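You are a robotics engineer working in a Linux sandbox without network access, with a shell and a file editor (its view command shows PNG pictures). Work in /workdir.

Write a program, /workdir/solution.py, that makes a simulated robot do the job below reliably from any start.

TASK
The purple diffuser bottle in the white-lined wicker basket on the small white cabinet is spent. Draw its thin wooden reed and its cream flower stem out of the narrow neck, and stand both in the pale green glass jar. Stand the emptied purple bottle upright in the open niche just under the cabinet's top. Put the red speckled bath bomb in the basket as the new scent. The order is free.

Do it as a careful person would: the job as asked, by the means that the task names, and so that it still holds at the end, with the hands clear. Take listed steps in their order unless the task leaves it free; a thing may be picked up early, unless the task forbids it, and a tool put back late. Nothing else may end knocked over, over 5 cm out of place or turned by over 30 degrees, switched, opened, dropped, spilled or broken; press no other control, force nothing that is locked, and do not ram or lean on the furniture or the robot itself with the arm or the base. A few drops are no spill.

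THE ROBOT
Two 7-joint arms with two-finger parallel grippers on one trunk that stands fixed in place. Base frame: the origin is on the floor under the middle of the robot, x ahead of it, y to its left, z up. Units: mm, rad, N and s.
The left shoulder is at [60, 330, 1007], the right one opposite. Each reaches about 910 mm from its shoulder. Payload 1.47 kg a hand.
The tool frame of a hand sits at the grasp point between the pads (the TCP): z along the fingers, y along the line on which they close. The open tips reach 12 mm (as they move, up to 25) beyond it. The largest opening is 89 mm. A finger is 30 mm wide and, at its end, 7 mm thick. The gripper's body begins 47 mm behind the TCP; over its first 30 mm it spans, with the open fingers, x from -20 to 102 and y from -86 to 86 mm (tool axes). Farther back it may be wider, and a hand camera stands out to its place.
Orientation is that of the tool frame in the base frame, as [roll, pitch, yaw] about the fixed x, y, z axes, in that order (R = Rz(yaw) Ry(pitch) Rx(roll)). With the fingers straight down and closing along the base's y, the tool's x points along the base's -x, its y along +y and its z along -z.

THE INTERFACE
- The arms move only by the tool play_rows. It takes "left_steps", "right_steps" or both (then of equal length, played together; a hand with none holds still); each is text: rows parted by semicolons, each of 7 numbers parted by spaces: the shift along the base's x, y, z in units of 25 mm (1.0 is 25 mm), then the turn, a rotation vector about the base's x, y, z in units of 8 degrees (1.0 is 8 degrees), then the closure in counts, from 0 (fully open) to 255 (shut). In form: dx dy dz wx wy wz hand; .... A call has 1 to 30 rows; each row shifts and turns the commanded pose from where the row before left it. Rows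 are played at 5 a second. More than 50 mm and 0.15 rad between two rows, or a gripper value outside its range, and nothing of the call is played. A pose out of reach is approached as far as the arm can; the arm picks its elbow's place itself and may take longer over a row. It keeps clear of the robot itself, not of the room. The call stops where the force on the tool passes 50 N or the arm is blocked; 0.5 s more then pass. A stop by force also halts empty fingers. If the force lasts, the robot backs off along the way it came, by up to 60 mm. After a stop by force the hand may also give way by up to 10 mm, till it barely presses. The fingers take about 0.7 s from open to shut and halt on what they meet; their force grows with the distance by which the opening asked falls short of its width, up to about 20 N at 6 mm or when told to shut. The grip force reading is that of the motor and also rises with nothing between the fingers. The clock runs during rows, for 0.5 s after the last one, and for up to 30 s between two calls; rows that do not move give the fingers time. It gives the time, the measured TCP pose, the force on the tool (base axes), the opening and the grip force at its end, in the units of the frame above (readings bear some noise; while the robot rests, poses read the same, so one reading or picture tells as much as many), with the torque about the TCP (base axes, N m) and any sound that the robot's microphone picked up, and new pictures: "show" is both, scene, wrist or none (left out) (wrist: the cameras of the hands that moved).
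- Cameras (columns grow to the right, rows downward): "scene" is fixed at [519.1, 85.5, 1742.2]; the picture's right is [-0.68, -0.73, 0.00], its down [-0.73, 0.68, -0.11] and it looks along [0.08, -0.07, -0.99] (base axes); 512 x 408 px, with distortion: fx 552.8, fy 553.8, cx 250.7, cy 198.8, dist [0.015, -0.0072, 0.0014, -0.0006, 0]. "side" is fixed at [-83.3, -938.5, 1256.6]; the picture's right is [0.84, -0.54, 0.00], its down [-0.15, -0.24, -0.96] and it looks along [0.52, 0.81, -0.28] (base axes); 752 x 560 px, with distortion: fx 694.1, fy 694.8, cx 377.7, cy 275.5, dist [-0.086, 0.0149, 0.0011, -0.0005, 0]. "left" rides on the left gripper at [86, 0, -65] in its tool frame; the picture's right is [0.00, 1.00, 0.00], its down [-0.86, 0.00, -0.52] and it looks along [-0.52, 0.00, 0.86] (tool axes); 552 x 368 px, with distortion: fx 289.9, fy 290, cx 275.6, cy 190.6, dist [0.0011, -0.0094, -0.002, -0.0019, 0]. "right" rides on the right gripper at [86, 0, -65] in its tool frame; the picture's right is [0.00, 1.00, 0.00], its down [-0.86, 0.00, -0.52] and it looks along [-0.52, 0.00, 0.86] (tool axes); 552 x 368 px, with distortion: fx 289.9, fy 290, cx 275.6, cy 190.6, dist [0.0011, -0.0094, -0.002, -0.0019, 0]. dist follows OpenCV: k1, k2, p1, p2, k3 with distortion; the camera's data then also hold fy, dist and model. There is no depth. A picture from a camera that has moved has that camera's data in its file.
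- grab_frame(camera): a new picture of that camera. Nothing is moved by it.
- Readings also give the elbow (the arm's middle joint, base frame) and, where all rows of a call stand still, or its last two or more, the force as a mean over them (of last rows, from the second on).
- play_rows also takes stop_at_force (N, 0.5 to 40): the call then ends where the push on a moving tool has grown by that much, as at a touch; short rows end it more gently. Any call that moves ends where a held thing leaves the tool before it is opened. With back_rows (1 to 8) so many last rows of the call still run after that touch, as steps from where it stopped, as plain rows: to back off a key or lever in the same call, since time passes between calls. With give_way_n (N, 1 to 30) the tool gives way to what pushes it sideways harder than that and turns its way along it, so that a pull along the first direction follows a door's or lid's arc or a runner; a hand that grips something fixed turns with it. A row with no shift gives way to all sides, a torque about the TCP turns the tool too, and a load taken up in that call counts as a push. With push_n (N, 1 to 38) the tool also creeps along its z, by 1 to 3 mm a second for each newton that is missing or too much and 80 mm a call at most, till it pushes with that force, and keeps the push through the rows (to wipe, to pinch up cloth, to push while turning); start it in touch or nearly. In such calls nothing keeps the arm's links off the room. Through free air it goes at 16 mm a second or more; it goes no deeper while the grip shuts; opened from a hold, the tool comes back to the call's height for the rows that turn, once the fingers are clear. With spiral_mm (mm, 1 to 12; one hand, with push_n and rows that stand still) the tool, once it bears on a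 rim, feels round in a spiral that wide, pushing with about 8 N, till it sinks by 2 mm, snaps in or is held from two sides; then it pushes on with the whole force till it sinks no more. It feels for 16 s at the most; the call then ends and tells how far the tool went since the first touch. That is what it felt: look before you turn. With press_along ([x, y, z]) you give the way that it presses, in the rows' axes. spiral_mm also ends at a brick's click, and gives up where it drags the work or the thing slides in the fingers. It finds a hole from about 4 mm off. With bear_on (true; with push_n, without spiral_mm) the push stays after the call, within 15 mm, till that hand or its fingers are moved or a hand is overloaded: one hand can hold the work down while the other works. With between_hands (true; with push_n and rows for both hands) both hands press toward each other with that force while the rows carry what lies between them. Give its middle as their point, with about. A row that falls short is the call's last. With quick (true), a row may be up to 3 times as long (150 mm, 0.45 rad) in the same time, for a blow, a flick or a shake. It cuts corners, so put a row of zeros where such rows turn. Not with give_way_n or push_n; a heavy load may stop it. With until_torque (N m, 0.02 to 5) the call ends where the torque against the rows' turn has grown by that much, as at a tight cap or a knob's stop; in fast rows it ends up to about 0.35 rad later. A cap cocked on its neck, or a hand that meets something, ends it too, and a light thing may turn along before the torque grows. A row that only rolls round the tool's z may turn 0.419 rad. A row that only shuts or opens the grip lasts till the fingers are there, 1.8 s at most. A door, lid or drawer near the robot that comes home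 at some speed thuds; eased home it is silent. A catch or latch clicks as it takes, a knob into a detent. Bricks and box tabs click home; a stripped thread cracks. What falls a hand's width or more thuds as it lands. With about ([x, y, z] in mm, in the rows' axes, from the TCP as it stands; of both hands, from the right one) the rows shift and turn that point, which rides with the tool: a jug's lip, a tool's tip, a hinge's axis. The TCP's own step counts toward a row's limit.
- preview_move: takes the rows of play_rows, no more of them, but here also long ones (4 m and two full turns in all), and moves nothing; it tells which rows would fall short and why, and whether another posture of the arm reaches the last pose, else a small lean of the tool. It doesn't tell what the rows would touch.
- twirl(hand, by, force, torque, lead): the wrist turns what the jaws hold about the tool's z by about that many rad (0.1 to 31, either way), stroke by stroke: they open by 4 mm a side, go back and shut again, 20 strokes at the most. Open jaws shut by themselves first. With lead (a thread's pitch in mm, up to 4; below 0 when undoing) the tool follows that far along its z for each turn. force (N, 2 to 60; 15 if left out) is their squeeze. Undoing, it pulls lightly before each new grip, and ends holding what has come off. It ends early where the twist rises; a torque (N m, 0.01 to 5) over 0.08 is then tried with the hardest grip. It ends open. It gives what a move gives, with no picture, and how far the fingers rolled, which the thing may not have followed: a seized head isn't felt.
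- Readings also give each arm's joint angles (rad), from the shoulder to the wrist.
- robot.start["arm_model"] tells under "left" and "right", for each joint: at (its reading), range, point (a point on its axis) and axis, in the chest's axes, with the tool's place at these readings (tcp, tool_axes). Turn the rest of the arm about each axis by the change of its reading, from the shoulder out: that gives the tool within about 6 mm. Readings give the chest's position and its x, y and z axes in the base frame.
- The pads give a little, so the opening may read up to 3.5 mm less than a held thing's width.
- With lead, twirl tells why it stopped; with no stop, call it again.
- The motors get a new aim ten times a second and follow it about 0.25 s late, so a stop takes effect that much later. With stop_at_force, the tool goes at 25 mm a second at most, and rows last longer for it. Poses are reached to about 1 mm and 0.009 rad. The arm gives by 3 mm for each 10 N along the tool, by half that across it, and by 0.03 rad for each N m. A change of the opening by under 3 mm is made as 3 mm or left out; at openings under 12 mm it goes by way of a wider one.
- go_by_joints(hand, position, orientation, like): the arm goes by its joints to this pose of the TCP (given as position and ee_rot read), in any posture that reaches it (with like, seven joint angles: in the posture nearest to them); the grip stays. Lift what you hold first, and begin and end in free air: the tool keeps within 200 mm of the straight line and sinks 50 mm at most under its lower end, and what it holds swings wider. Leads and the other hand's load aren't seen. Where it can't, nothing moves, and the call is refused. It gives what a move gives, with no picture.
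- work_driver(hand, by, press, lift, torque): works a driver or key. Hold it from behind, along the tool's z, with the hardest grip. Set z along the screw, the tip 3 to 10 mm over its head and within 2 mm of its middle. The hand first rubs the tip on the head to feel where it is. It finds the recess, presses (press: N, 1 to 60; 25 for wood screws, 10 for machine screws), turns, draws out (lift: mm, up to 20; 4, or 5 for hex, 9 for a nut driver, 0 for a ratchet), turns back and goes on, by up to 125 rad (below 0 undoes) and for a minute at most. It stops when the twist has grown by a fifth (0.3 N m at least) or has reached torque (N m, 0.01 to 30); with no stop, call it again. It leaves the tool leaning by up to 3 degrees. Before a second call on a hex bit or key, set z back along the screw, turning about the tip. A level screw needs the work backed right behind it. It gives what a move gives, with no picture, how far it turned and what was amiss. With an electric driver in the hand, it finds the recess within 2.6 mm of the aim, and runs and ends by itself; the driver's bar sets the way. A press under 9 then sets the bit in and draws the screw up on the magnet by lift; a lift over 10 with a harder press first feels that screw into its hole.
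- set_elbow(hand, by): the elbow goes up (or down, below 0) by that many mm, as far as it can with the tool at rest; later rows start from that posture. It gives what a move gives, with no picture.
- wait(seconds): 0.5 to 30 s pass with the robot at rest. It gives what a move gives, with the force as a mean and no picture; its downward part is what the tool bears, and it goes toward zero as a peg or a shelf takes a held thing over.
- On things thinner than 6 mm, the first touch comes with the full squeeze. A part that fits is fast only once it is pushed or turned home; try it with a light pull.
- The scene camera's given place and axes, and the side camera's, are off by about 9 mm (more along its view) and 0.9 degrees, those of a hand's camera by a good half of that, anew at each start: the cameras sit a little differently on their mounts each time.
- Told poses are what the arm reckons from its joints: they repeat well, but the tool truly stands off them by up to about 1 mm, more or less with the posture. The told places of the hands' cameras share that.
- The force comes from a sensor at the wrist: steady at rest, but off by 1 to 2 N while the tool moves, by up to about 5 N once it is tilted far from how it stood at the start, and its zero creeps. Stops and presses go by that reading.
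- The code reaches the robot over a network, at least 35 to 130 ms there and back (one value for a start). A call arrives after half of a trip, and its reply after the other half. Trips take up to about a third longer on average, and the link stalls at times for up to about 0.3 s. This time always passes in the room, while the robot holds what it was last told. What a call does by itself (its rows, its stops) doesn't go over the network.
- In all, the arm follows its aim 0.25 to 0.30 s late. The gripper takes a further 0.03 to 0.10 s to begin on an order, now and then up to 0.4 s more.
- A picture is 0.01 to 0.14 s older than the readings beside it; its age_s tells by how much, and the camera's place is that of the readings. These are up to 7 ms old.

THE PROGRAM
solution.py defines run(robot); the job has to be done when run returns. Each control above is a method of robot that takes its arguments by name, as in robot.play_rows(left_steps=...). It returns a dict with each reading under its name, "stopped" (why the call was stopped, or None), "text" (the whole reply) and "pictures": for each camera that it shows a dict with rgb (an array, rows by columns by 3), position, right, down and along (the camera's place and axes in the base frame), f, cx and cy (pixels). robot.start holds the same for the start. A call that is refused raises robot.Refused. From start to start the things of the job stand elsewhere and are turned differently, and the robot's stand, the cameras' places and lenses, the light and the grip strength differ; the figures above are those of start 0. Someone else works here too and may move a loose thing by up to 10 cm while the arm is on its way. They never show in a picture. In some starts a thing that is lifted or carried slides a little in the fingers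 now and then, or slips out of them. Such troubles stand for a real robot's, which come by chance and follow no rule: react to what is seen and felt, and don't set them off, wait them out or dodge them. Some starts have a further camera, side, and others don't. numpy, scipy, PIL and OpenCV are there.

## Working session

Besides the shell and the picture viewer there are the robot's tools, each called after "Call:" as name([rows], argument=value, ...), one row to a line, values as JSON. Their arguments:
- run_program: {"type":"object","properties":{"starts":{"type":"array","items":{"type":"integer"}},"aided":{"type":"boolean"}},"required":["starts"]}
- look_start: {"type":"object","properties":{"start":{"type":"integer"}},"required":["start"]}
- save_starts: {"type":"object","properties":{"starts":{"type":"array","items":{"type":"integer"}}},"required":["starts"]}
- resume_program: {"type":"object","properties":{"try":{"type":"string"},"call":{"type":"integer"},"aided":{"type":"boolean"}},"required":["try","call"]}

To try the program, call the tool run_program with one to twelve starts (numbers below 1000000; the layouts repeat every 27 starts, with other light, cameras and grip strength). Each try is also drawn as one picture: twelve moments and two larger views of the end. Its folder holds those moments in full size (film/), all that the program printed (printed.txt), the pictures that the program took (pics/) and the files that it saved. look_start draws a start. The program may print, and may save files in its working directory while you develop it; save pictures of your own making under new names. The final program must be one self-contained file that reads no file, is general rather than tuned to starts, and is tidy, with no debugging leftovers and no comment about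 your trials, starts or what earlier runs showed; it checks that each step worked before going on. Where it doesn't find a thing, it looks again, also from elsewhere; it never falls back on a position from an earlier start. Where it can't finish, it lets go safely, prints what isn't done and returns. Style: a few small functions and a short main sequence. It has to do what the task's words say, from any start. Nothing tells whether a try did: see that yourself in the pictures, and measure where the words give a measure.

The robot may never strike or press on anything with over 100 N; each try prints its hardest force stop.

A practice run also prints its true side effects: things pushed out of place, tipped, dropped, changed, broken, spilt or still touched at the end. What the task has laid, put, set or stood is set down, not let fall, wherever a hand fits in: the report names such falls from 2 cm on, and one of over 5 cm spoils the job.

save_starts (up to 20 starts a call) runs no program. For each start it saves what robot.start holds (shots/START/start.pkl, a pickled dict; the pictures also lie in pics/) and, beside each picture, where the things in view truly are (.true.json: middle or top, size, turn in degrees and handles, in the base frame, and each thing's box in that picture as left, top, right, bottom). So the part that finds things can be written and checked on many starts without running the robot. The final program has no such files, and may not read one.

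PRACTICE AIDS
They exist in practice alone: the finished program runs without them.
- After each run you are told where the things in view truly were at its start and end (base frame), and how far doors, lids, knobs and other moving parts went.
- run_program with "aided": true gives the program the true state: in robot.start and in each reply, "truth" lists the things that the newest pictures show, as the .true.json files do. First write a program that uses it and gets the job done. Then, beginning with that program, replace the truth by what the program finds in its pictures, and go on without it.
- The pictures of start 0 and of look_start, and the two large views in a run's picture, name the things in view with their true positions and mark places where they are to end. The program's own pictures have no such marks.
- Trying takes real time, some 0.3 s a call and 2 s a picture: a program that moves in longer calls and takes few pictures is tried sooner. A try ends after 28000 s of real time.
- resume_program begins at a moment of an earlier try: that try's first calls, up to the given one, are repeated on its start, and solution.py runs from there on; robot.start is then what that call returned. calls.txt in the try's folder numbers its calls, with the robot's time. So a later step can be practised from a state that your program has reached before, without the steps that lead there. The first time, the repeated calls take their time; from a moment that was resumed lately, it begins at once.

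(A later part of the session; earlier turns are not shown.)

```bash
cd /workdir; ls; ls dev runs; cat dev/a_geom.py
```

```text
dev
pics
runs
shots
solution.py
start0
v
dev:
a_geom.py
b_rig.py
base0.py
d_aided.py
e1.py
e2.py
geo.py
model.py
mont.py
z_debug.py

runs:
003_start0
004_start23
005_start0
006_start0
007_start15
007_start23
"""Moves the reed and the flower to the jar, the bottle to the niche and the bath bomb to the basket."""
import cv2
import numpy as np
from scipy.optimize import minimize
from scipy.spatial.transform import Rotation as Rot

UP = np.array([0., 0., 1.])
SHOULDER = {'left': np.array([60., 330., 1007.]), 'right': np.array([60., -330., 1007.])}
FULL_OPEN, REACH, LINK_R = 88.8, 641., 58.

# Sizes of the furniture and of the things, in mm.
TOP_Z, NICHE_Z, CEILING_Z, BASKET_FLOOR_Z, RIM_Z = 782., 560., 766., 787., 870.
JAR_FLOOR_Z, JAR_RIM_Z = 786., 857.
BOMB_R, HEAD_R = 29., 34.
STEM_LENGTH = {'reed': 231., 'flower': 158.}


class Trouble(Exception):
    """A step did not work."""


# ---------------------------------------------------------------- geometry

def unit(v):
    return v / np.linalg.norm(v, axis=-1, keepdims=True)


def turn(axis, degrees):
    return Rot.from_rotvec(np.radians(degrees)[..., None] * axis).as_matrix()


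def aim(yaw, pitch, roll=0.):
    """Tool axes for fingers that head along yaw and dip by pitch; at roll 0 the camera is on top."""
    angles = np.stack(np.broadcast_arrays(yaw, pitch, roll), -1)
    return Rot.from_euler('ZYX', angles, degrees=True).as_matrix() @ [[0, 0, 1], [0, -1, 0], [1, 0, 0]]


def slant(azimuth, lean):
    """Unit vector that leans from the vertical toward an azimuth."""
    a, b = np.broadcast_arrays(np.radians(azimuth), np.radians(lean))
    return np.stack([np.cos(a) * np.sin(b), np.sin(a) * np.sin(b), np.cos(b)], -1)


def heading(hand, point):
    d = point - SHOULDER[hand]
    return np.degrees(np.arctan2(d[1], d[0]))


def level(point, z):
    return np.array([point[0], point[1], z])


def search(score, low, high, first=600, rounds=6):
    """Maximises a batch score over a box by random search that narrows round the best points."""
    rng = np.random.default_rng(0)
    low, high = np.array(low, float), np.array(high, float)
    x = rng.uniform(low, high, (first, len(low)))
    s = score(x)
    for i in range(rounds):
        best = np.argsort(-s)[:16]
        near = np.repeat(x[best], 8, 0) + rng.normal(size=(128, len(low))) * (high - low) * .1 * .6 ** i
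        near = np.clip(near, low, high)
        x, s = np.vstack([x[best], near]), np.r_[s[best], score(near)]
    return x[s.argmax()], s.max()


# ---------------------------------------------------------------- clearance

def outside(q):
    return np.linalg.norm(np.maximum(q, 0), axis=-1) + np.minimum(q.max(-1), 0)


def box(frame, low, high, rounding=0.):
    """Signed distance to a box given in a frame (x, y, yaw)."""
    axes, low, high = turn(UP, frame[2]), np.array(low), np.array(high)
    middle = level(frame, 0) + axes @ (low + high) / 2
    return lambda p: outside(abs((p - middle) @ axes) - (high - low) / 2 + rounding) - rounding


def rod(a, b, radius):
    def distance(p):
        d = p - (a + b) / 2
        s = d @ unit(b - a)
        across = np.sqrt(np.maximum((d * d).sum(-1) - s * s, 0))
        return outside(np.stack([abs(s) - np.linalg.norm(b - a) / 2, across - radius], -1))
    return distance


def ball(middle, radius):
    return lambda p: np.linalg.norm(p - middle, axis=-1) - radius


def hollow(outer, inner):
    return lambda p: np.maximum(outer(p), -inner(p))


TRUNK = [box([0, 0, 0], [-110, -450, 690], [110, 450, 745]), rod(0 * UP, 745 * UP, 80.)]


def stem_shapes(name, foot, along):
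    end = foot + STEM_LENGTH[name] * along
    return [rod(foot, end, 2.)] + ([ball(end, HEAD_R)] if name == 'flower' else [])


def obstacles(world, *skip):
    """Signed distance functions of everything known, apart from the things named."""
    cabinet, basket = world['cabinet'], world['basket']
    shapes = {
        'wall': [box(cabinet, [105, -2000, 0], [500, 2000, 2500])],
        'cabinet': [hollow(box(cabinet, [-105, -188, 0], [105, 188, TOP_Z]),
                           box(cabinet, [-200, -175, NICHE_Z], [98, 175, CEILING_Z])),
                    box(cabinet, [-120, -185, 0], [-100, 185, NICHE_Z])],
        'basin': [box(cabinet, [-340, -900, 620], [200, -290, 810], 60), box(cabinet, [-60, -800, 800], [105, -340, 1030])],
        'basket': [hollow(box(basket, [-86, -101, TOP_Z], [86, 101, RIM_Z]), box(basket, [-77, -92, BASKET_FLOOR_Z], [77, 92, 1000]))],
        'tin': [rod(world['tin'][0] - 14 * world['tin'][1], world['tin'][0] + 14 * world['tin'][1], 43.)],
        'jar': [rod(world['jar'], level(world['jar'], JAR_RIM_Z), 30.)],
        'bomb': [ball(world['bomb'], BOMB_R + 1)],
        'bottle': [rod(world['bottle'], world['bottle'] + 108 * UP, 22.)],
        **{name: stem_shapes(name, *world[name]) for name in STEM_LENGTH}}
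    return [f for name, parts in shapes.items() if name not in skip for f in parts]


def skin(low, high, step):
    """Points on the faces of a box."""
    grid = np.meshgrid(*[np.linspace(a, b, int(np.ceil((b - a) / step)) + 1) for a, b in zip(low, high)])
    points = np.stack(grid, -1).reshape(-1, 3)
    return points[((points == low) | (points == high)).any(1)]


def hand_cloud(width):
    """Points on the gripper's outside, in tool axes, at an opening."""
    tip, knuckle_y, knuckle_z = (np.interp(width, [0, 36, 60, 89], v)
                                 for v in ([25, 25, 22, 13], [52, 69, 77, 87], [-42, -50, -57, -72]))
    y = width / 2
    links = [np.linspace([14 * s, y + 16, tip - 42], [7 * s, knuckle_y, knuckle_z], 6) for s in (-1, 1)]
    finger = np.vstack([skin([-15, y + 1, tip - 13], [15, y + 7, tip], 10), skin([-15, y + 1, tip - 44], [15, y + 14, tip - 13], 16), *links])
    body = skin([-26, -50, -165], [26, 50, -47], 15)
    body[:, 0] *= np.interp(body[:, 2], [-150, -47], [1.45, 1])
    camera = np.vstack([skin([72, -15, -100], [108, 15, -65], 18), np.linspace([78, 0, -93], [36, 0, -126], 5)])
    return np.vstack([finger, finger * [1, -1, 1], body, camera,
                      skin([-62, -22, -127], [-35, 22, -85], 16), skin([-36, -36, -300], [36, 36, -190], 36)])


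def globe(middle, radius):
    """Points on a ball."""
    return middle + radius * unit(skin([-1, -1, -1], [1, 1, 1], .7))


def clearance(cloud, p, axes, shapes):
    """Least distance to the shapes from a cloud that rides with the tool, for each of many tool poses."""
    points = cloud @ np.swapaxes(axes, -1, -2) + p[..., None, :]
    return np.min([f(points).min(-1) for f in shapes], 0)


def stretch(hand, p, axes):
    """How far the wrist has to be from the shoulder for each tool pose."""
    w = p - 247 * axes[..., 2] - SHOULDER[hand]
    s = (w * axes[..., 2]).sum(-1)
    return np.hypot(s, np.sqrt(np.maximum((w * w).sum(-1) - s * s, 0)) - 76)
```

```bash
cd /workdir; cat dev/b_rig.py dev/z_debug.py
```

```text
# ---------------------------------------------------------------- the robot

def trace(poses, step, angle):
    """The straight lines through some poses, cut into pieces of at most step mm and angle rad."""
    path = [poses[0]]
    for a, b in zip(poses, poses[1:]):
        twist = Rot.from_matrix(b[1] @ a[1].T).as_rotvec()
        n = max(1, int(np.ceil(max(np.linalg.norm(b[0] - a[0]) / step, np.linalg.norm(twist) / angle))))
        path += [(a[0] + t * (b[0] - a[0]), Rot.from_rotvec(t * twist).as_matrix() @ a[1]) for t in np.arange(1, n + 1) / n]
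    return path


def shifted(pose, by):
    return pose[0] + by, pose[1]


class Arm:
    """Kinematics of one arm, for many postures at once."""

    def __init__(self, start, name):
        self.model = {k: np.array(v) for k, v in start['arm_model'][name].items()}
        self.chest = np.array(start['chest position'])
        self.low, self.high = self.model['range'].T

    def chain(self, q):
        """The TCP, the tool's axes, and a point on each joint's axis with its direction."""
        m, axes, origin, points, lines = self.model, np.tile(np.eye(3), (len(q), 1, 1)), self.chest, [], []
        for point, line, angle in zip(m['point'], unit(m['axis']), (q - m['at']).T):
            points.append(axes @ point + origin)
            lines.append(axes @ line)
            axes = axes @ turn(line, np.degrees(angle))
            origin = points[-1] - axes @ point
        return axes @ m['tcp'] + origin, axes @ m['tool_axes'].T, np.stack(points, 1), np.stack(lines, 1)

    def step(self, q, pose):
        """One step toward a pose with the least joint motion, and the distance that was left."""
        p, axes, points, lines = self.chain(q)
        jacobian = np.concatenate([np.cross(lines, p[:, None] - points) / 300, lines], 2)
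        error = np.c_[(pose[0] - p) / 300, Rot.from_matrix(pose[1] @ axes.swapaxes(1, 2)).as_rotvec()]
        move = jacobian @ np.linalg.solve(jacobian.swapaxes(1, 2) @ jacobian + 2e-4 * np.eye(6), error[..., None])
        return np.clip(q + np.clip(move[..., 0], -.4, .4), self.low, self.high), 300 * np.linalg.norm(error, axis=1)

    def postures(self, pose):
        q = np.random.default_rng(0).uniform([-1.5, -1.3, -2, 1, -2, -1.3, -2], [2.5, 1.6, 2, 2.8, 2, 1.5, 2], (90, 7))
        for _ in range(25):
            q, left = self.step(q, pose)
        return q[left < .5]

    def links(self, q):
        """Points along the middle of the links."""
        _, _, points, lines = self.chain(q)
        bend = points[:, 4] + lines[:, 4] * ((points[:, 3] - points[:, 4]) * lines[:, 4]).sum(1, keepdims=True)
        corners = [points[:, 1], points[:, 2], points[:, 3], bend, points[:, 5]]
        return np.concatenate([np.linspace(a, b, n, axis=1)[:, 1:] for a, b, n in zip(corners, corners[1:], (4, 2, 2, 6))], 1)

    def ease(self, q, poses, shapes):
        """How well each posture carries on through the poses: 0 at best, below -1 when it cannot."""
        worst, swing = np.zeros(len(q)), 0
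        for pose in trace(poses, 20, .08):
            before = q
            q, left = self.step(self.step(q, pose)[0], pose)
            margin = np.minimum(q - self.low, self.high - q).min(1)
            room = np.min([f(self.links(q)).min(1) for f in shapes], 0) - LINK_R
            worst = np.min([worst, (margin - .3) / .25, (room - 50) / 45, (3 - left) / 3], 0)
            swing = swing + np.linalg.norm(q - before, axis=1)
        return worst - .02 * swing


class Hand:
    """One arm with its gripper and camera. A pose is a pair of the TCP and the tool's axes."""

    def __init__(self, robot, name):
        self.robot, self.name, self.reading = robot, name, robot.start
        self.arm, self.other = Arm(robot.start, name), None
        self.asked, self.load = FULL_OPEN, np.zeros((0, 3))

    def read(self, what):
        return np.array(self.reading[f'{self.name}_{what}'])

    @property
    def pose(self):
        return self.read('position'), Rot.from_euler('xyz', self.read('ee_rot')).as_matrix()

    @property
    def width(self):
        return float(self.read('grip_width'))

    def cloud(self):
        return np.vstack([hand_cloud(max(self.width, self.asked)), self.load])

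    def shapes(self):
        """The gripper and the arm, as obstacles to the other arm."""
        p, axes = self.pose
        links = self.arm.links(self.read('joint angles')[None])[0]
        return [rod(p - 20 * axes[:, 2], p - 290 * axes[:, 2], 60.), ball(p + axes @ [90, 0, -85], 30.),
                lambda x: np.linalg.norm(x[..., None, :] - links, axis=-1).min(-1) - LINK_R]

    def play(self, path, **options):
        closure = round(255 * (1 - self.asked / FULL_OPEN))
        steps = [[*(b[0] - a[0]) / 25, *Rot.from_matrix(b[1] @ a[1].T).as_rotvec(degrees=True) / 8] for a, b in zip(path, path[1:])]
        rows = [' '.join(f'{v:.4f}' for v in s) + f' {closure}' for s in steps]
        for i in range(0, len(rows), 30):
            self.reading = self.robot.play_rows(**{self.name + '_steps': ';'.join(rows[i:i + 30])}, **options)
            DEBUG_move(self)
            if self.reading['stopped']:
                break
        return self.reading['stopped']

    def move(self, *poses, step=40., angle=.13):
        """Goes through the poses in straight lines, and has to arrive."""
        stopped = self.play(trace([self.pose, *poses], step, angle))
        DEBUG_arrive(self, poses[-1])
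        if stopped or len(trace([self.pose, poses[-1]], 6, .05)) > 2:
            raise Trouble(f'the {self.name} hand did not arrive: {stopped or "out of reach"}')

    def feel(self, pose, force):
        """Creeps to a pose and tells whether it touched something on the way."""
        stopped = self.play(trace([self.pose, pose], 3, .03), stop_at_force=force)
        DEBUG_arrive(self, pose)
        return bool(stopped)

    def grip(self, width):
        self.asked = width
        self.play([self.pose] * 2)
        return self.width

    def route(self, start, goal, shapes):
        """The shortest of some detours that keeps the hand and its load clear and in reach."""
        cloud = self.cloud()
        wanted = min(25, *(clearance(cloud, *end, shapes) - 2 for end in (start, goal)))
        routes = [[goal]]
        for z in (950, 1000, 1050, 1100, 1150, 1200):
            routes.append([(level(p, max(p[2], z)), axes) for p, axes in (start, goal)] + [goal])
        for back in (0, 40, 80, 120):
            x = min(start[0][0], goal[0][0]) - back
            routes.append([(np.r_[x, p[1:]], axes) for p, axes in (start, goal)] + [goal])

        def cost(route):
            p, axes = map(np.array, zip(*trace([start, *route], 15, .08)))
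            lack = max(wanted - clearance(cloud, p, axes, shapes).min(), 0) + max(stretch(self.name, p, axes).max() - REACH, 0)
            return len(p) + 20 * lack
        best = min(routes, key=cost)
        DEBUG_route(self, routes, best, wanted, cost(best), len(trace([start, *best], 15, .08)))
        return best

    def prepare(self, poses, shapes):
        """Takes another posture, with the tool ending where it is, if the present one would not carry on well."""
        now, poses = self.read('joint angles'), [self.pose, *poses]
        around = shapes + self.other.shapes() + TRUNK
        present = self.arm.ease(now[None], poses, around)[0]
        if present > -.55:
            return DEBUG_posture(self, present, None, None)
        q = self.arm.postures(self.pose)
        score = self.arm.ease(q, poses, around) - .03 * np.linalg.norm(q - now, axis=1)
        for t in np.arange(1, 8) / 8:
            passing = now + t * (q - now)
            p, axes = self.arm.chain(passing)[:2]
            room = np.minimum(clearance(self.cloud(), p, axes, around), np.min([f(self.arm.links(passing)).min(1) for f in around], 0) - LINK_R)
            score[(room < 20) | (np.linalg.norm(p - self.pose[0], axis=1) > 150) | (p[:, 2] < self.pose[0][2] - 40)] = -np.inf
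        DEBUG_posture(self, present, score.max(), q[score.argmax()])
        if score.max() > present + .15:
            self.reading = self.robot.go_by_joints(hand=self.name, position=self.read('position').tolist(),
                                                   orientation=self.read('ee_rot').tolist(), like=q[score.argmax()].tolist())
            DEBUG_move(self); DEBUG_arrive(self, poses[0])

    def travel(self, goal, shapes, then=(), step=40.):
        """Goes to a pose round the obstacles, in a posture that also suits the poses to follow."""
        route = self.route(self.pose, goal, shapes + self.other.shapes()[:2])
        self.prepare([*route, *then], shapes)
        self.move(*route, step=step)

    def unfold(self, y):
        """From the start pose, turns the camera to the front and takes up the rest pose."""
        p, axes = np.array([370., y, 1170.]), self.pose[1]
        way = -np.sign(self.read('joint angles')[6] * self.arm.chain(self.read('joint angles')[None])[3][0, 6, 2])
        self.move((p, axes))
        self.move(*[(p, turn(UP, way * a) @ axes) for a in (90., 180.)], angle=.14)


import pickle
LOG = []
MOVES = []
SEEN = {}
NAMES = ('niche', 'basket', 'jar', 'bomb', 'bottle', 'tin', 'reed', 'flower')
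HANDS = {}
def DEBUG_truth(rep, tag):
    for t in rep.get('truth') or []:
        n = t['name'].split()[-1]
        if n not in NAMES: continue
        c = np.array(t.get('centre', t.get('top')))
        if 'centre' not in t: c[2] = {'jar': 820, 'basket': 826}.get(n, c[2])
        old = SEEN.get(n)
        rel = {}
        for k, h in HANDS.items():
            p, R = h.pose
            if h.asked == 0 and np.linalg.norm(c - p) < 125: rel[k] = R.T @ (c - p)
        SEEN[n] = dict(t, c=c, rel=rel)
        if old is None or np.linalg.norm(old['c'] - c) < 1.8: 
            if old is not None: SEEN[n]['c'] = old['c']
            continue
        both = [k for k in rel if k in old['rel']]
        if both and min(np.linalg.norm(rel[k] - old['rel'][k]) for k in both) < 2.5: continue
        print(f"  !! t{rep.get('clock', 0):.0f} {tag}: {n} {old['c']} -> {c} yaw {t.get('yaw')} tilt {t.get('tilt')} z {t.get('foot_top_z')}", *[f'inhand {old["rel"][k]}->{rel[k]}' for k in both])
def DEBUG_move(h):
    r = h.reading; HANDS[h.name] = h
    MOVES.append(dict(hand=h.name, t=r['clock'], q=r[h.name+'_joint angles'], p=r[h.name+'_position'], w=h.width))
    for line in r['text'].split('\n'):
        if not line.startswith(('left_', 'right_', 'clock', 'chest', 'left joints', 'right joints', 'truth')) and 'as much as was asked' not in line: print('  !! TEXT', f"t{r['clock']:.0f}", line[:200])
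    DEBUG_truth(r, 'move')
def DEBUG_arrive(h, goal):
    p, R = h.pose; r = h.reading
    e = np.linalg.norm(p-goal[0]); a = Rot.from_matrix(R @ goal[1].T).magnitude()
    print(f"   t{r['clock']:.0f} {h.name[0]} at {p.round(0)} err {e:.1f} {np.degrees(a):.1f} q {np.round(r[h.name+'_joint angles'], 1)} F {r[h.name+'_wrist_force']} w {h.width} g {r[h.name+'_grip_force']}")
def DEBUG_route(h, routes, best, wanted, cost, n):
    print('  ', '!!' if cost - n > 60 else '', 'route', h.name, [r is best for r in routes].index(True), 'wanted', round(float(wanted)), 'lack', round(float(cost - n) / 20, 1))
def DEBUG_posture(h, present, best, q):
    print('  ', '!!' if max(present, -9 if best is None else best) < -.9 else '', 'posture', h.name, round(present, 2), best if best is None else round(best, 2), q)
def DEBUG_pic(tag, cam, rep):
    LOG.append(dict(tag=tag, cam=cam, pic=rep['pictures'][cam], truth=rep.get('truth'), t=rep.get('clock'),
                    read={k: v for k, v in rep.items() if k.startswith(('left_', 'right_'))}))
    DEBUG_truth(rep, tag)
def DEBUG_save(robot):
    pickle.dump(LOG, open('log.pkl', 'wb')); pickle.dump(dict(moves=MOVES, start=robot.start), open('moves.pkl', 'wb'))
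    print('.' * 2600 if False else '')
np.set_printoptions(precision=1, suppress=True, linewidth=200)
import builtins
_out = open('trace.txt', 'w')
def print(*a, **k):
    builtins.print(*a, file=_out, flush=True)
```

```bash
cd /workdir; cat dev/d_aided.py; cat dev/geo.py dev/mont.py
```

```text
def snap(robot, cam, tag):
    rep = robot.grab_frame(camera=cam); DEBUG_pic(tag, cam, rep); return rep

def refresh(robot, world, tag, *cams):
    for cam in cams: snap(robot, cam, tag)
    for n, t in SEEN.items():
        c = np.array(t.get('centre', t.get('top')))
        if n == 'niche': world['cabinet'] = np.r_[c[:2], 0]
        if n == 'basket': world['basket'] = np.r_[c[:2], 3]
        if n == 'jar': world['jar'] = level(c, TOP_Z)
        if n == 'bomb': world['bomb'] = c + UP
        if n == 'bottle': world['bottle'] = c - 54 * UP
        if n == 'tin': world['tin'] = (c, slant(t['yaw'] + 90, 90))
    for n in STEM_LENGTH:
        t = SEEN[n]; c = np.array(t['centre'])
        if n == 'flower': world['fyaw'] = t['yaw']
        if t['foot_top_z'][0] > 800: continue
        if np.linalg.norm((c - world['bottle'])[:2]) < 25 or t['tilt'] < 20:
            d = c - world['bottle']; u = slant(np.degrees(np.arctan2(d[1], d[0])), t['tilt'])
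        else:
            d = c - world['jar']; u = slant(np.degrees(np.arctan2(d[1], d[0])), t['tilt'])
        world[n] = (c - u * (115.5 if n == 'reed' else 96), u)
    world.setdefault('basket', np.r_[world['bottle'][:2] + [-40, 40], 3])
    world.setdefault('tin', (level(world['basket'], 829) + [-10, 15, 0], slant(78, 90)))

def viewpoint(target, yaw, pitch, distance, z):
    axes = aim(yaw, pitch)
    return level(target - distance * slant(yaw, 90), z) - axes @ [86, 0, -65], axes

def overview(hand, world):
    return viewpoint(world['bottle'] + [0, -50, 0], *{'left': (-20, 25, 280), 'right': (45, 22, 310)}[hand.name], 1190)

def exit_way(axes, swing):
    return (axes @ (slant(0, swing) * [1, 1, -1])[..., None])[..., 0]

def plan_bomb(hand, world, placing, skip, depth=8):
    shapes = obstacles(world, 'bomb', *skip)
    cloud = hand_cloud(66 if placing else 72)
    def poses(x):
        axes = aim(x[..., 0], x[..., 1], x[..., 2])
        if placing:
            middle = level(world['basket'], BASKET_FLOOR_Z + BOMB_R) + x[..., 5:8] @ turn(UP, world['basket'][2]).T
        else:
            middle = world['bomb'] + 0 * axes[..., 0]
        return middle - x[..., 3:4] * axes[..., 2], axes, exit_way(axes, x[..., 4]), middle
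    def score(x):
        p, axes, out, middle = poses(x)
        s = np.minimum(REACH - np.maximum(stretch(hand.name, p, axes), stretch(hand.name, p + 90 * out, axes)), 0) - 30
        ok = s >= -30
        room = [clearance(cloud, p[ok] + d * out[ok], axes[ok], shapes) for d in (0, 20, 45, 80)]
        room += [np.min([f(middle[ok] + d * out[ok]) for f in shapes], 0) - BOMB_R + 4 for d in (20, 45, 70, 100)]
        if placing: room.append(np.min([f(middle[ok] + 15 * UP) for f in shapes], 0) - BOMB_R + 2)
        s[ok] = np.minimum(np.min(room, 0), 14) - .4 * (x[ok, 3] - 4) * (not placing) - (.3 * x[ok, 7] if placing else 0) - .005 * abs(x[ok, 2])
        return s
    h = heading(hand.name, level(world['basket'], 0) if placing else world['bomb'])
    low, high = [h - 40, 30, -120, 4, -25], [h + 40, 88, 120, 12, 25]
    if placing:
        low[3] = high[3] = depth
        low, high = low + [-45, -60, 0], high + [45, 60, 12]
    x, s = search(score, low, high)
    print('   plan bomb', placing, x.round(), round(s, 1))
    return (*poses(x), x)

def lip_grasp(world):
    axes = aim(heading('left', world['bottle']), 35)
    return world['bottle'] + 101 * UP - 8 * axes[:, 2], axes

def reserved(R, world):
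    clouds = []
    for p, axes, out in (plan_bomb(R, world, False, ['reed', 'flower'])[:3], plan_bomb(R, world, True, ['reed', 'flower', 'bottle'])[:3], (*lip_grasp(world), -lip_grasp(world)[1][:, 2])):
        clouds += [hand_cloud(72) @ axes.T + p + d * out for d in (0, 50, 100)]
    return np.vstack(clouds)

def in_jar(jar, azimuth):
    return level(jar, 787) - 22 * slant(azimuth, 90), slant(azimuth, 34)

def plan_release(L, world, name, f_tool, upright, keep):
    shapes = obstacles(world, name) + L.other.shapes()[:2]
    fixed = obstacles(world, 'jar', 'reed', 'flower', 'cabinet')
    best = None
    for az in range(0, 360, 15):
        foot, u = in_jar(world['jar'], az)
        free = min(f(keep).min() for f in stem_shapes(name, foot, u))
        top = foot + np.outer(np.linspace(100, STEM_LENGTH[name], 6), u)
        free = min(free, min(f(top).min() for f in fixed + (stem_shapes('flower', *world['flower']) if name == 'reed' else [])) - (HEAD_R if name == 'flower' else 0) + 5)
        for dy in (-15, 0, 15, 30):
            axes0 = turn(UP, heading('left', world['jar']) + dy - np.degrees(np.arctan2(upright[1, 2], upright[0, 2]))) @ upright
            axes = turn(slant(az + 90, 90), 28) @ axes0
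            p = level(world['jar'], JAR_FLOOR_Z + 2) - 18 * slant(az, 90) - axes @ f_tool
            p0 = level(world['jar'], 900) - axes0 @ f_tool
            room = min(clearance(hand_cloud(50), p - d * axes[:, 2], axes, shapes) for d in (0, 60))
            s = min(free, 40) + min(room, 25) * 1.5 + 3 * min(REACH - 10 - max(stretch('left', p, axes), stretch('left', p0, axes0)), 0) - abs(dy) / 10
            if best is None or s > best[0]: best = (s, az, dy, free, room, axes0, (p, axes))
    print('   release', name, np.round(best[:5]))
    return best[1], best[5], best[6]

def stem_grasp(world, name):
    foot, along = world[name]
    tilt = Rot.align_vectors([along], [UP])[0].as_matrix()
    if name == 'reed':
        axes = tilt @ aim(heading('left', foot), 35)
        return foot + 208 * along - 8 * axes[:, 2], axes, foot
    yaw = (world['fyaw'] + 110) % 180 - 110
    axes = tilt @ aim(yaw, 35)
    return foot + 160 * along - 34 * tilt @ slant(yaw, 90), axes, foot + 5 * slant(yaw + 90, 90)

def move_stem(robot, L, R, world, name):
    L.travel(overview(L, world), obstacles(world)); R.travel(overview(R, world), obstacles(world)); refresh(robot, world, name + ' survey', 'left', 'right', 'scene')
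    keep = reserved(R, world)
    p, axes, foot = stem_grasp(world, name)
    tilt = Rot.align_vectors([world[name][1]], [UP])[0].as_matrix()
    f_tool = axes.T @ (foot - p)
    def carry(foot, axes): return foot - axes @ f_tool, axes
    az, axes0, end = plan_release(L, world, name, f_tool, tilt.T @ axes, keep)
    L.asked = 44
    L.travel((p - 90 * level(axes[:, 2], 0), axes), obstacles(world), then=[(p, axes), (p + 135 * UP, axes), carry(level(world['jar'], 930), axes0), end]); refresh(robot, world, name + ' pre', 'left', 'right')
    p, axes, foot = stem_grasp(world, name)
    upright = Rot.align_vectors([world[name][1]], [UP])[0].as_matrix().T @ axes
    f_tool = axes.T @ (foot - p)
    L.move((p - 30 * axes[:, 2], axes), (p, axes), step=15); L.grip(0); print('   held', L.width, L.reading['left_grip_force']); refresh(robot, world, name + ' shut', 'left', 'right')
    L.move(carry(world['bottle'] + 16 * UP, upright), carry(world['bottle'] + 140 * UP, upright), step=15); refresh(robot, world, name + ' lifted', 'right', 'scene')
    L.load = np.linspace(f_tool, 0, 20)
    R.travel(viewpoint(world['jar'], 62, 15, 290, 1110), obstacles(world, name)); refresh(robot, world, name + ' bg', 'right')
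    az, axes0, end = plan_release(L, world, name, f_tool, upright, keep)
    L.travel(carry(level(world['jar'], 905), axes0), obstacles(world, name), step=25, then=[end]); refresh(robot, world, name + ' hover', 'right', 'left', 'scene')
    az, axes0, end = plan_release(L, world, name, f_tool, upright, keep)
    jar = world['jar']
    L.move(carry(level(jar, 875), axes0), step=25); snap(robot, 'right', name + ' over')
    L.move(carry(level(jar, 797), axes0), end, step=12, angle=.07); refresh(robot, world, name + ' leaned', 'right')
    L.grip(44 if name == 'reed' else 60); L.load = np.zeros((0, 3))
    L.move(shifted(end, -70 * end[1][:, 2]), step=15); refresh(robot, world, name + ' clear', 'right', 'left')

def move_bottle(robot, L, R, world):
    L.travel(overview(L, world), obstacles(world)); R.travel(overview(R, world), obstacles(world)); refresh(robot, world, 'bottle survey', 'left', 'right', 'scene')
    R.travel((np.array([420., -170, 1100]), aim(45, 20)), obstacles(world))
    p, axes = lip_grasp(world)
    S = np.array([500., 0, 1020]); sa = aim(-45, 35); base = axes.T @ (world['bottle'] - p)
    L.asked = 56
    L.travel((p - 100 * axes[:, 2], axes), obstacles(world), then=[(p, axes), (p + 230 * UP, axes), (S - sa @ base, sa)]); refresh(robot, world, 'bottle pre', 'left')
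    p, axes = lip_grasp(world)
    L.move((p, axes), step=15); L.grip(0); print('   held', L.width); refresh(robot, world, 'bottle shut', 'left')
    L.move((p + 110 * UP, axes), step=15); refresh(robot, world, 'bottle lifted', 'scene', 'left')
    L.load = np.vstack([globe(base * k, 24) for k in (.4, .8)])
    L.travel((S - sa @ base, sa), obstacles(world, 'bottle'), step=25); refresh(robot, world, 'bottle station', 'right', 'left')
    ra = aim(45, 22); q = world['bottle'] + 33 * UP - 3 * ra[:, 2]
    base = ra.T @ (world['bottle'] - q)
    spot = level(world['cabinet'], NICHE_Z) + [-45, -30, 0]
    na = aim(20, 22)
    end = (spot - na @ base, na)
    out = shifted(end, [-130, -10, 25])
    R.asked = 70
    R.move((q - 70 * ra[:, 2], ra)); refresh(robot, world, 'bottle take', 'right')
    R.move((q, ra), step=15); R.grip(0); print('   held', R.width); snap(robot, 'right', 'both')
    L.grip(48); L.load = np.zeros((0, 3)); p, axes = L.pose
    L.move((p - 80 * axes[:, 2] + 20 * UP, axes), step=20); refresh(robot, world, 'bottle passed', 'left', 'right')
    L.move((np.array([420., 240, 1100]), aim(-20, 30)))
    R.load = np.vstack([globe(base + ra.T @ UP * k, 22) for k in (22, 60, 88)])
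    R.travel(out, obstacles(world, 'bottle'), step=30, then=[end]); snap(robot, 'right', 'niche front')
    R.move(shifted(end, 12 * UP), step=20)
    print('   touch', R.feel(shifted(end, -8 * UP), 4)); refresh(robot, world, 'bottle down', 'right')
    R.grip(64); R.load = np.zeros((0, 3))
    R.move(shifted(R.pose, -50 * na[:, 2]), out, step=20); refresh(robot, world, 'bottle stands', 'right')

def move_bomb(robot, L, R, world):
    R.travel(overview(R, world), obstacles(world)); L.travel(overview(L, world), obstacles(world)); refresh(robot, world, 'bomb survey', 'left', 'right', 'scene')
    L.move(shifted(L.pose, [-40, 110, 0]))
    p, axes, out, middle, x = plan_bomb(R, world, False, [])
    R.asked = 72
    R.travel((p + 90 * out, axes), obstacles(world), then=[(p, axes)]); refresh(robot, world, 'bomb pre', 'right', 'left')
    if np.linalg.norm(world['bomb'] - middle) > 3:
        p, axes, out, middle, x = plan_bomb(R, world, False, [])
        R.travel((p + 90 * out, axes), obstacles(world), then=[(p, axes)])
    R.move((p, axes), step=12); R.grip(0); print('   held', R.width); refresh(robot, world, 'bomb shut', 'right')
    R.move((p + 100 * out, axes), step=15); refresh(robot, world, 'bomb lifted', 'right')
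    R.load = globe([0, 0, x[3]], BOMB_R)
    p, axes, out, middle, x = plan_bomb(R, world, True, [], x[3])
    high = (level(middle, 1040) - 90 * slant(30, 90), aim(30, 45))
    R.travel(high, obstacles(world, 'bomb'), step=25); refresh(robot, world, 'bomb high', 'right')
    R.travel((p + 100 * out, axes), obstacles(world, 'bomb'), step=25, then=[(p, axes)]); refresh(robot, world, 'bomb over', 'right', 'left')
    R.move((p + 20 * out, axes), step=15); print('   touch', R.feel((p, axes), 5)); refresh(robot, world, 'bomb down', 'left')
    R.grip(66); R.load = np.zeros((0, 3))
    R.move((p + 100 * out, axes), step=12); refresh(robot, world, 'bomb in', 'right')
    R.travel(overview(R, world | {'bottle': level(world['basket'], 0) + [40, -40, 0]}), obstacles(world)); refresh(robot, world, 'end', 'right', 'left', 'scene')

def run(robot):
    L, R = Hand(robot, 'left'), Hand(robot, 'right'); L.other, R.other = R, L
    world = {}
    try:
        DEBUG_truth(robot.start, 'start'); refresh(robot, world, None)
        home = world['bottle'].copy()
        global overview
        plain = overview
        overview = lambda hand, w: plain(hand, {'bottle': level(w['basket'], 0) + [40, -40, 0]})
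        R.move((np.array([370., -220, 1170]), R.pose[1]))
        L.unfold(220); R.unfold(-220)
        move_stem(robot, L, R, world, 'flower')
        move_stem(robot, L, R, world, 'reed')
        move_bottle(robot, L, R, world)
        move_bomb(robot, L, R, world)
    except Exception as e:
        import traceback; print('  !! FAIL', traceback.format_exc()[-500:])
    finally:
        DEBUG_save(robot)
import numpy as np, cv2, pickle
def KD(p): return np.array([[p['f'],0,p['cx']],[0,p.get('fy',p['f']),p['cy']],[0,0,1.]]), np.array(p.get('dist',[0]*5),float)
def axes(p): return np.column_stack([p['right'],p['down'],p['along']])
def ray(p,uv):
    K,D=KD(p); n=cv2.undistortPoints(np.array(uv,float).reshape(-1,1,2),K,D).reshape(-1,2)
    d=np.c_[n,np.ones(len(n))]@axes(p).T; return (d/np.linalg.norm(d,axis=1)[:,None]).squeeze()
def hit(p,uv,ax,v):
    d=ray(p,uv); return p['position']+d*(v-p['position'][ax])/d[ax]
def proj(p,X):
    K,D=KD(p); c=(np.array(X,float).reshape(-1,3)-p['position'])@axes(p)
    return cv2.projectPoints(c,np.zeros(3),np.zeros(3),K,D)[0].reshape(-1,2)
def tri(obs):
    A=np.zeros((3,3));b=np.zeros(3)
    for p,uv in obs:
        d=ray(p,uv);M=np.eye(3)-np.outer(d,d);A+=M;b+=M@p['position']
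    return np.linalg.solve(A,b)
import sys,pickle,cv2,numpy as np
def montage(ims,cols,path,size=None):
    size=size or (max(i.shape[1] for i in ims),max(i.shape[0] for i in ims))
    out=[]
    for im in ims:
        s=min(size[0]/im.shape[1],size[1]/im.shape[0])
        im=cv2.resize(im,None,fx=s,fy=s,interpolation=cv2.INTER_AREA if s<1 else cv2.INTER_CUBIC)
        c=np.zeros((size[1],size[0],3),np.uint8); c[:im.shape[0],:im.shape[1]]=im[:size[1],:size[0]]; out.append(c)
    while len(out)%cols: out.append(out[0]*0)
    cv2.imwrite(path,np.vstack([np.hstack(out[i:i+cols]) for i in range(0,len(out),cols)]))
if __name__=='__main__':
    L=pickle.load(open(sys.argv[1]+'/log.pkl','rb'))
    idx=[int(a) for a in sys.argv[4:]] or range(len(L))
    ims=[]
    for i in idx:
        im=L[i]['pic']['rgb'][:,:,::-1].copy(); cv2.putText(im,f"{i} {L[i]['cam']} {L[i]['tag']}",(4,14),0,0.45,(0,0,255),1); ims.append(im)
    w=int(sys.argv[3])
    montage(ims,int(sys.argv[2]),'v/m.jpg',(w,w*2//3))
```

```bash
cd /workdir; echo 23; grep -n '!!\|plan\|release\|held' runs/007_start23/trace.txt | cut -c1-260 | tail -30; tail -22 runs/007_start23/trace.txt | cut -c1-260; echo; echo 15;  grep -n '!!\|plan\|release\|held' runs/007_start15/trace.txt | cut -c1-260 | tail -12; tail -22 runs/007_start15/trace.txt | cut -c1-260
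```

```text
23
14:   plan bomb False [38. 59. -4.  4.  8.] 5.6
15:   plan bomb True [ 10.  37.   5.   8.  16. -11. -60.   1.] -4.4
16:   release flower [ 72. 165.   0.  34.  55.]
22:  !! t36 move: flower [821. 109. 889.] -> [822. 111. 889.] yaw -20.0 tilt 2 z [793.0, 985.0]
23:   held 6.7 25.7
24:  !! t39 move: reed [829. 112. 908.] -> [826. 134. 905.] yaw 30.0 tilt 15 z [793.0, 1017.0]
29:   release flower [ 72. 165.   0.  34.  55.]
31:   !! posture left -1.0 -inf [ 0.5  0.5 -0.3  1.5  0.7  0.2 -0.6]
33:   release flower [ 72. 165.   0.  34.  55.]
36:  !! t51 move: flower [702. -95. 874.] -> [699. -92. 865.] yaw -91.0 tilt 34 z [777.0, 953.0]
44:   plan bomb False [38. 59. -4.  4.  8.] 5.6
45:   plan bomb True [ 10.  37.   5.   8.  16. -11. -60.   1.] -4.4
46:   release reed [ 65. 105.   0.  28.  30.]
52:   held 2.7 22.3
57:   release reed [ 69. 225.   0.  32.  37.]
61:   release reed [ 69. 225.   0.  32.  37.]
63:  !! t82 move: jar [729. -98. 820.] -> [727. -98. 820.] yaw -50.0 tilt None z None
64:  !! t82 move: flower [699. -92. 865.] -> [698. -86. 865.] yaw -107.0 tilt 33 z [778.0, 953.0]
66:  !! t84 move: reed [ 704. -125.  891.] -> [ 701. -126.  884.] yaw 35.0 tilt 33 z [786.0, 981.0]
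81:   held 33.2
88:   held 43.7
105:   plan bomb False [53. 57.  2.  6. 17.] 6.4
107:   !! posture right -166.76 -84.99 [ 2.2 -0.4 -2.1  2.  -1.7 -0.5  1.1]
109:  !! TEXT t143 right hand out of reach, approached as far as the arm can: row 5 (row 5: joint 1, 5 at its end (1 is at the shoulder); short by 12.0 mm and 0.035 rad)
111:  !! FAIL e_bomb
   t132 r at [ 626. -130. 1086.] err 0.6 0.3 q [ 0.4  0.3 -0.5  2.  -1.4 -0.9  1.1] F [0.8, 0.2, 0.4] w 64.5 g 0.0
    route left 0 wanted 25 lack 0.0
    posture left -0.03 None None
   t134 l at [ 584.  158. 1084.] err 0.6 0.4 q [-1.  -0.8  1.2  2.3  2.   0.6 -1.4] F [-0.6, -0.2, -0.6] w 48.1 g 0.0
   t135 l at [ 543.  268. 1085.] err 0.9 0.3 q [-1.  -0.8  0.9  2.6  1.9  0.8 -1.6] F [-0.6, 0.1, -0.6] w 48.1 g 0.1
   plan bomb False [53. 57.  2.  6. 17.] 6.4
    route right 1 wanted 21 lack 0.0
   !! posture right -166.76 -84.99 [ 2.2 -0.4 -2.1  2.  -1.7 -0.5  1.1]
   t141 r at [ 626. -130. 1086.] err 0.3 0.3 q [ 2.2 -0.4 -2.   2.  -1.8 -0.4  1.1] F [0.4, 0.1, 0.4] w 64.5 g 0.1
  !! TEXT t143 right hand out of reach, approached as far as the arm can: row 5 (row 5: joint 1, 5 at its end (1 is at the shoulder); short by 12.0 mm and 0.035 rad)
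   t143 r at [ 728. -120. 1014.] err 147.3 17.1 q [ 3.1 -1.  -2.6  0.7 -3.  -0.9  2.4] F [0.3, 0.2, 0.2] w 72.5 g 0.1
  !! FAIL e_bomb
    R.travel((p + 90 * out, axes), obstacles(world), then=[(p, axes)]); refresh(robot, world, 'bomb pre', 'right', 'left')
    ~~~~~~~~^^^^^^^^^^^^^^^^^^^^^^^^^^^^^^^^^^^^^^^^^^^^^^^^^^^^^^^^^^
  File "solution.py", line 331, in travel
    self.move(*route, step=step)
    ~~~~~~~~~^^^^^^^^^^^^^^^^^^^
  File "solution.py", line 275, in move
    raise Trouble(f'the {self.name} hand did not arrive: {stopped or "out of reach"}')
<run_path>.Trouble: the right hand did not arrive: out of reach



15
43:   plan bomb False [  23.   78. -120.   10.  -14.] 8.4
44:   plan bomb True [ 27.  87. -51.   8.  -9.   5. -42.   9.] 8.4
45:   release reed [ 67. 270. -15.  31.  28.]
50:   held 2.9 24.3
55:   release reed [ 69. 270.   0.  31.  44.]
60:   release reed [ 69. 270.   0.  31.  44.]
63:  !! t77 move: reed [531. -87. 890.] -> [532. -89. 886.] yaw 18.0 tilt 31 z [786.0, 986.0]
80:   held 33.6
87:   held 43.2
91:   !! posture right -1.77 -1.53 [ 1.7 -0.2 -1.1  2.6 -0.2 -0.5 -0.1]
93:  !! TEXT t116 right hand out of reach, approached as far as the arm can: row 13 (row 13: the arm would meet the robot's body; short by 7.0 mm and 0.0 rad)
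95:  !! FAIL py", line 550, in move_bottle
   t101 l at [ 496.    5. 1125.] err 0.7 0.3 q [ 2.1 -1.  -1.1  2.2 -1.5  0.7  0.8] F [-1.6, 2.4, -0.2] w 33.6 g 27.4
   t103 r at [ 453.  -47. 1080.] err 0.8 0.4 q [ 1.3 -0.5 -0.7  2.8  0.2 -0.4 -0.5] F [0.6, 0.1, -0.8] w 70.1 g 0.1
   t104 r at [ 499.   -2. 1055.] err 0.6 0.4 q [ 1.9 -0.3 -1.2  2.6  0.  -0.5 -0.3] F [0.6, -0.3, -0.7] w 70.1 g 0.0
   held 43.2
   t109 l at [ 449.   52. 1192.] err 0.9 0.0 q [ 1.9 -1.1 -0.8  2.3 -1.3  0.9  0.7] F [-1.7, 2.2, 1.4] w 48.0 g 0.0
   t111 l at [ 420.  240. 1100.] err 0.6 0.2 q [ 1.3 -1.6 -0.7  2.8 -1.5  1.   0.8] F [-3.0, 3.1, 2.3] w 48.0 g 0.1
    route right 1 wanted 25 lack 0.0
   !! posture right -1.77 -1.53 [ 1.7 -0.2 -1.1  2.6 -0.2 -0.5 -0.1]
   t113 r at [ 499.   -2. 1054.] err 0.4 0.2 q [ 1.7 -0.2 -1.1  2.6 -0.2 -0.5 -0.1] F [0.5, 0.0, -1.7] w 43.2 g 28.0
  !! TEXT t116 right hand out of reach, approached as far as the arm can: row 13 (row 13: the arm would meet the robot's body; short by 7.0 mm and 0.0 rad)
   t116 r at [412.  55. 764.] err 145.1 0.3 q [ 1.6  1.  -0.4  2.4  0.8 -1.   0.4] F [1.0, 0.5, -1.9] w 43.2 g 27.0
  !! FAIL py", line 550, in move_bottle
    R.travel(out, obstacles(world, 'bottle'), step=30, then=[end]); snap(robot, 'right', 'niche front')
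    ~~~~~~~~^^^^^^^^^^^^^^^^^^^^^^^^^^^^^^^^^^^^^^^^^^^^^^^^^^^^^^
  File "solution.py", line 331, in travel
    self.move(*route, step=step)
    ~~~~~~~~~^^^^^^^^^^^^^^^^^^^
  File "solution.py", line 275, in move
    raise Trouble(f'the {self.name} hand did not arrive: {stopped or "out of reach"}')
<run_path>.Trouble: the right hand did not arrive: out of reach
```

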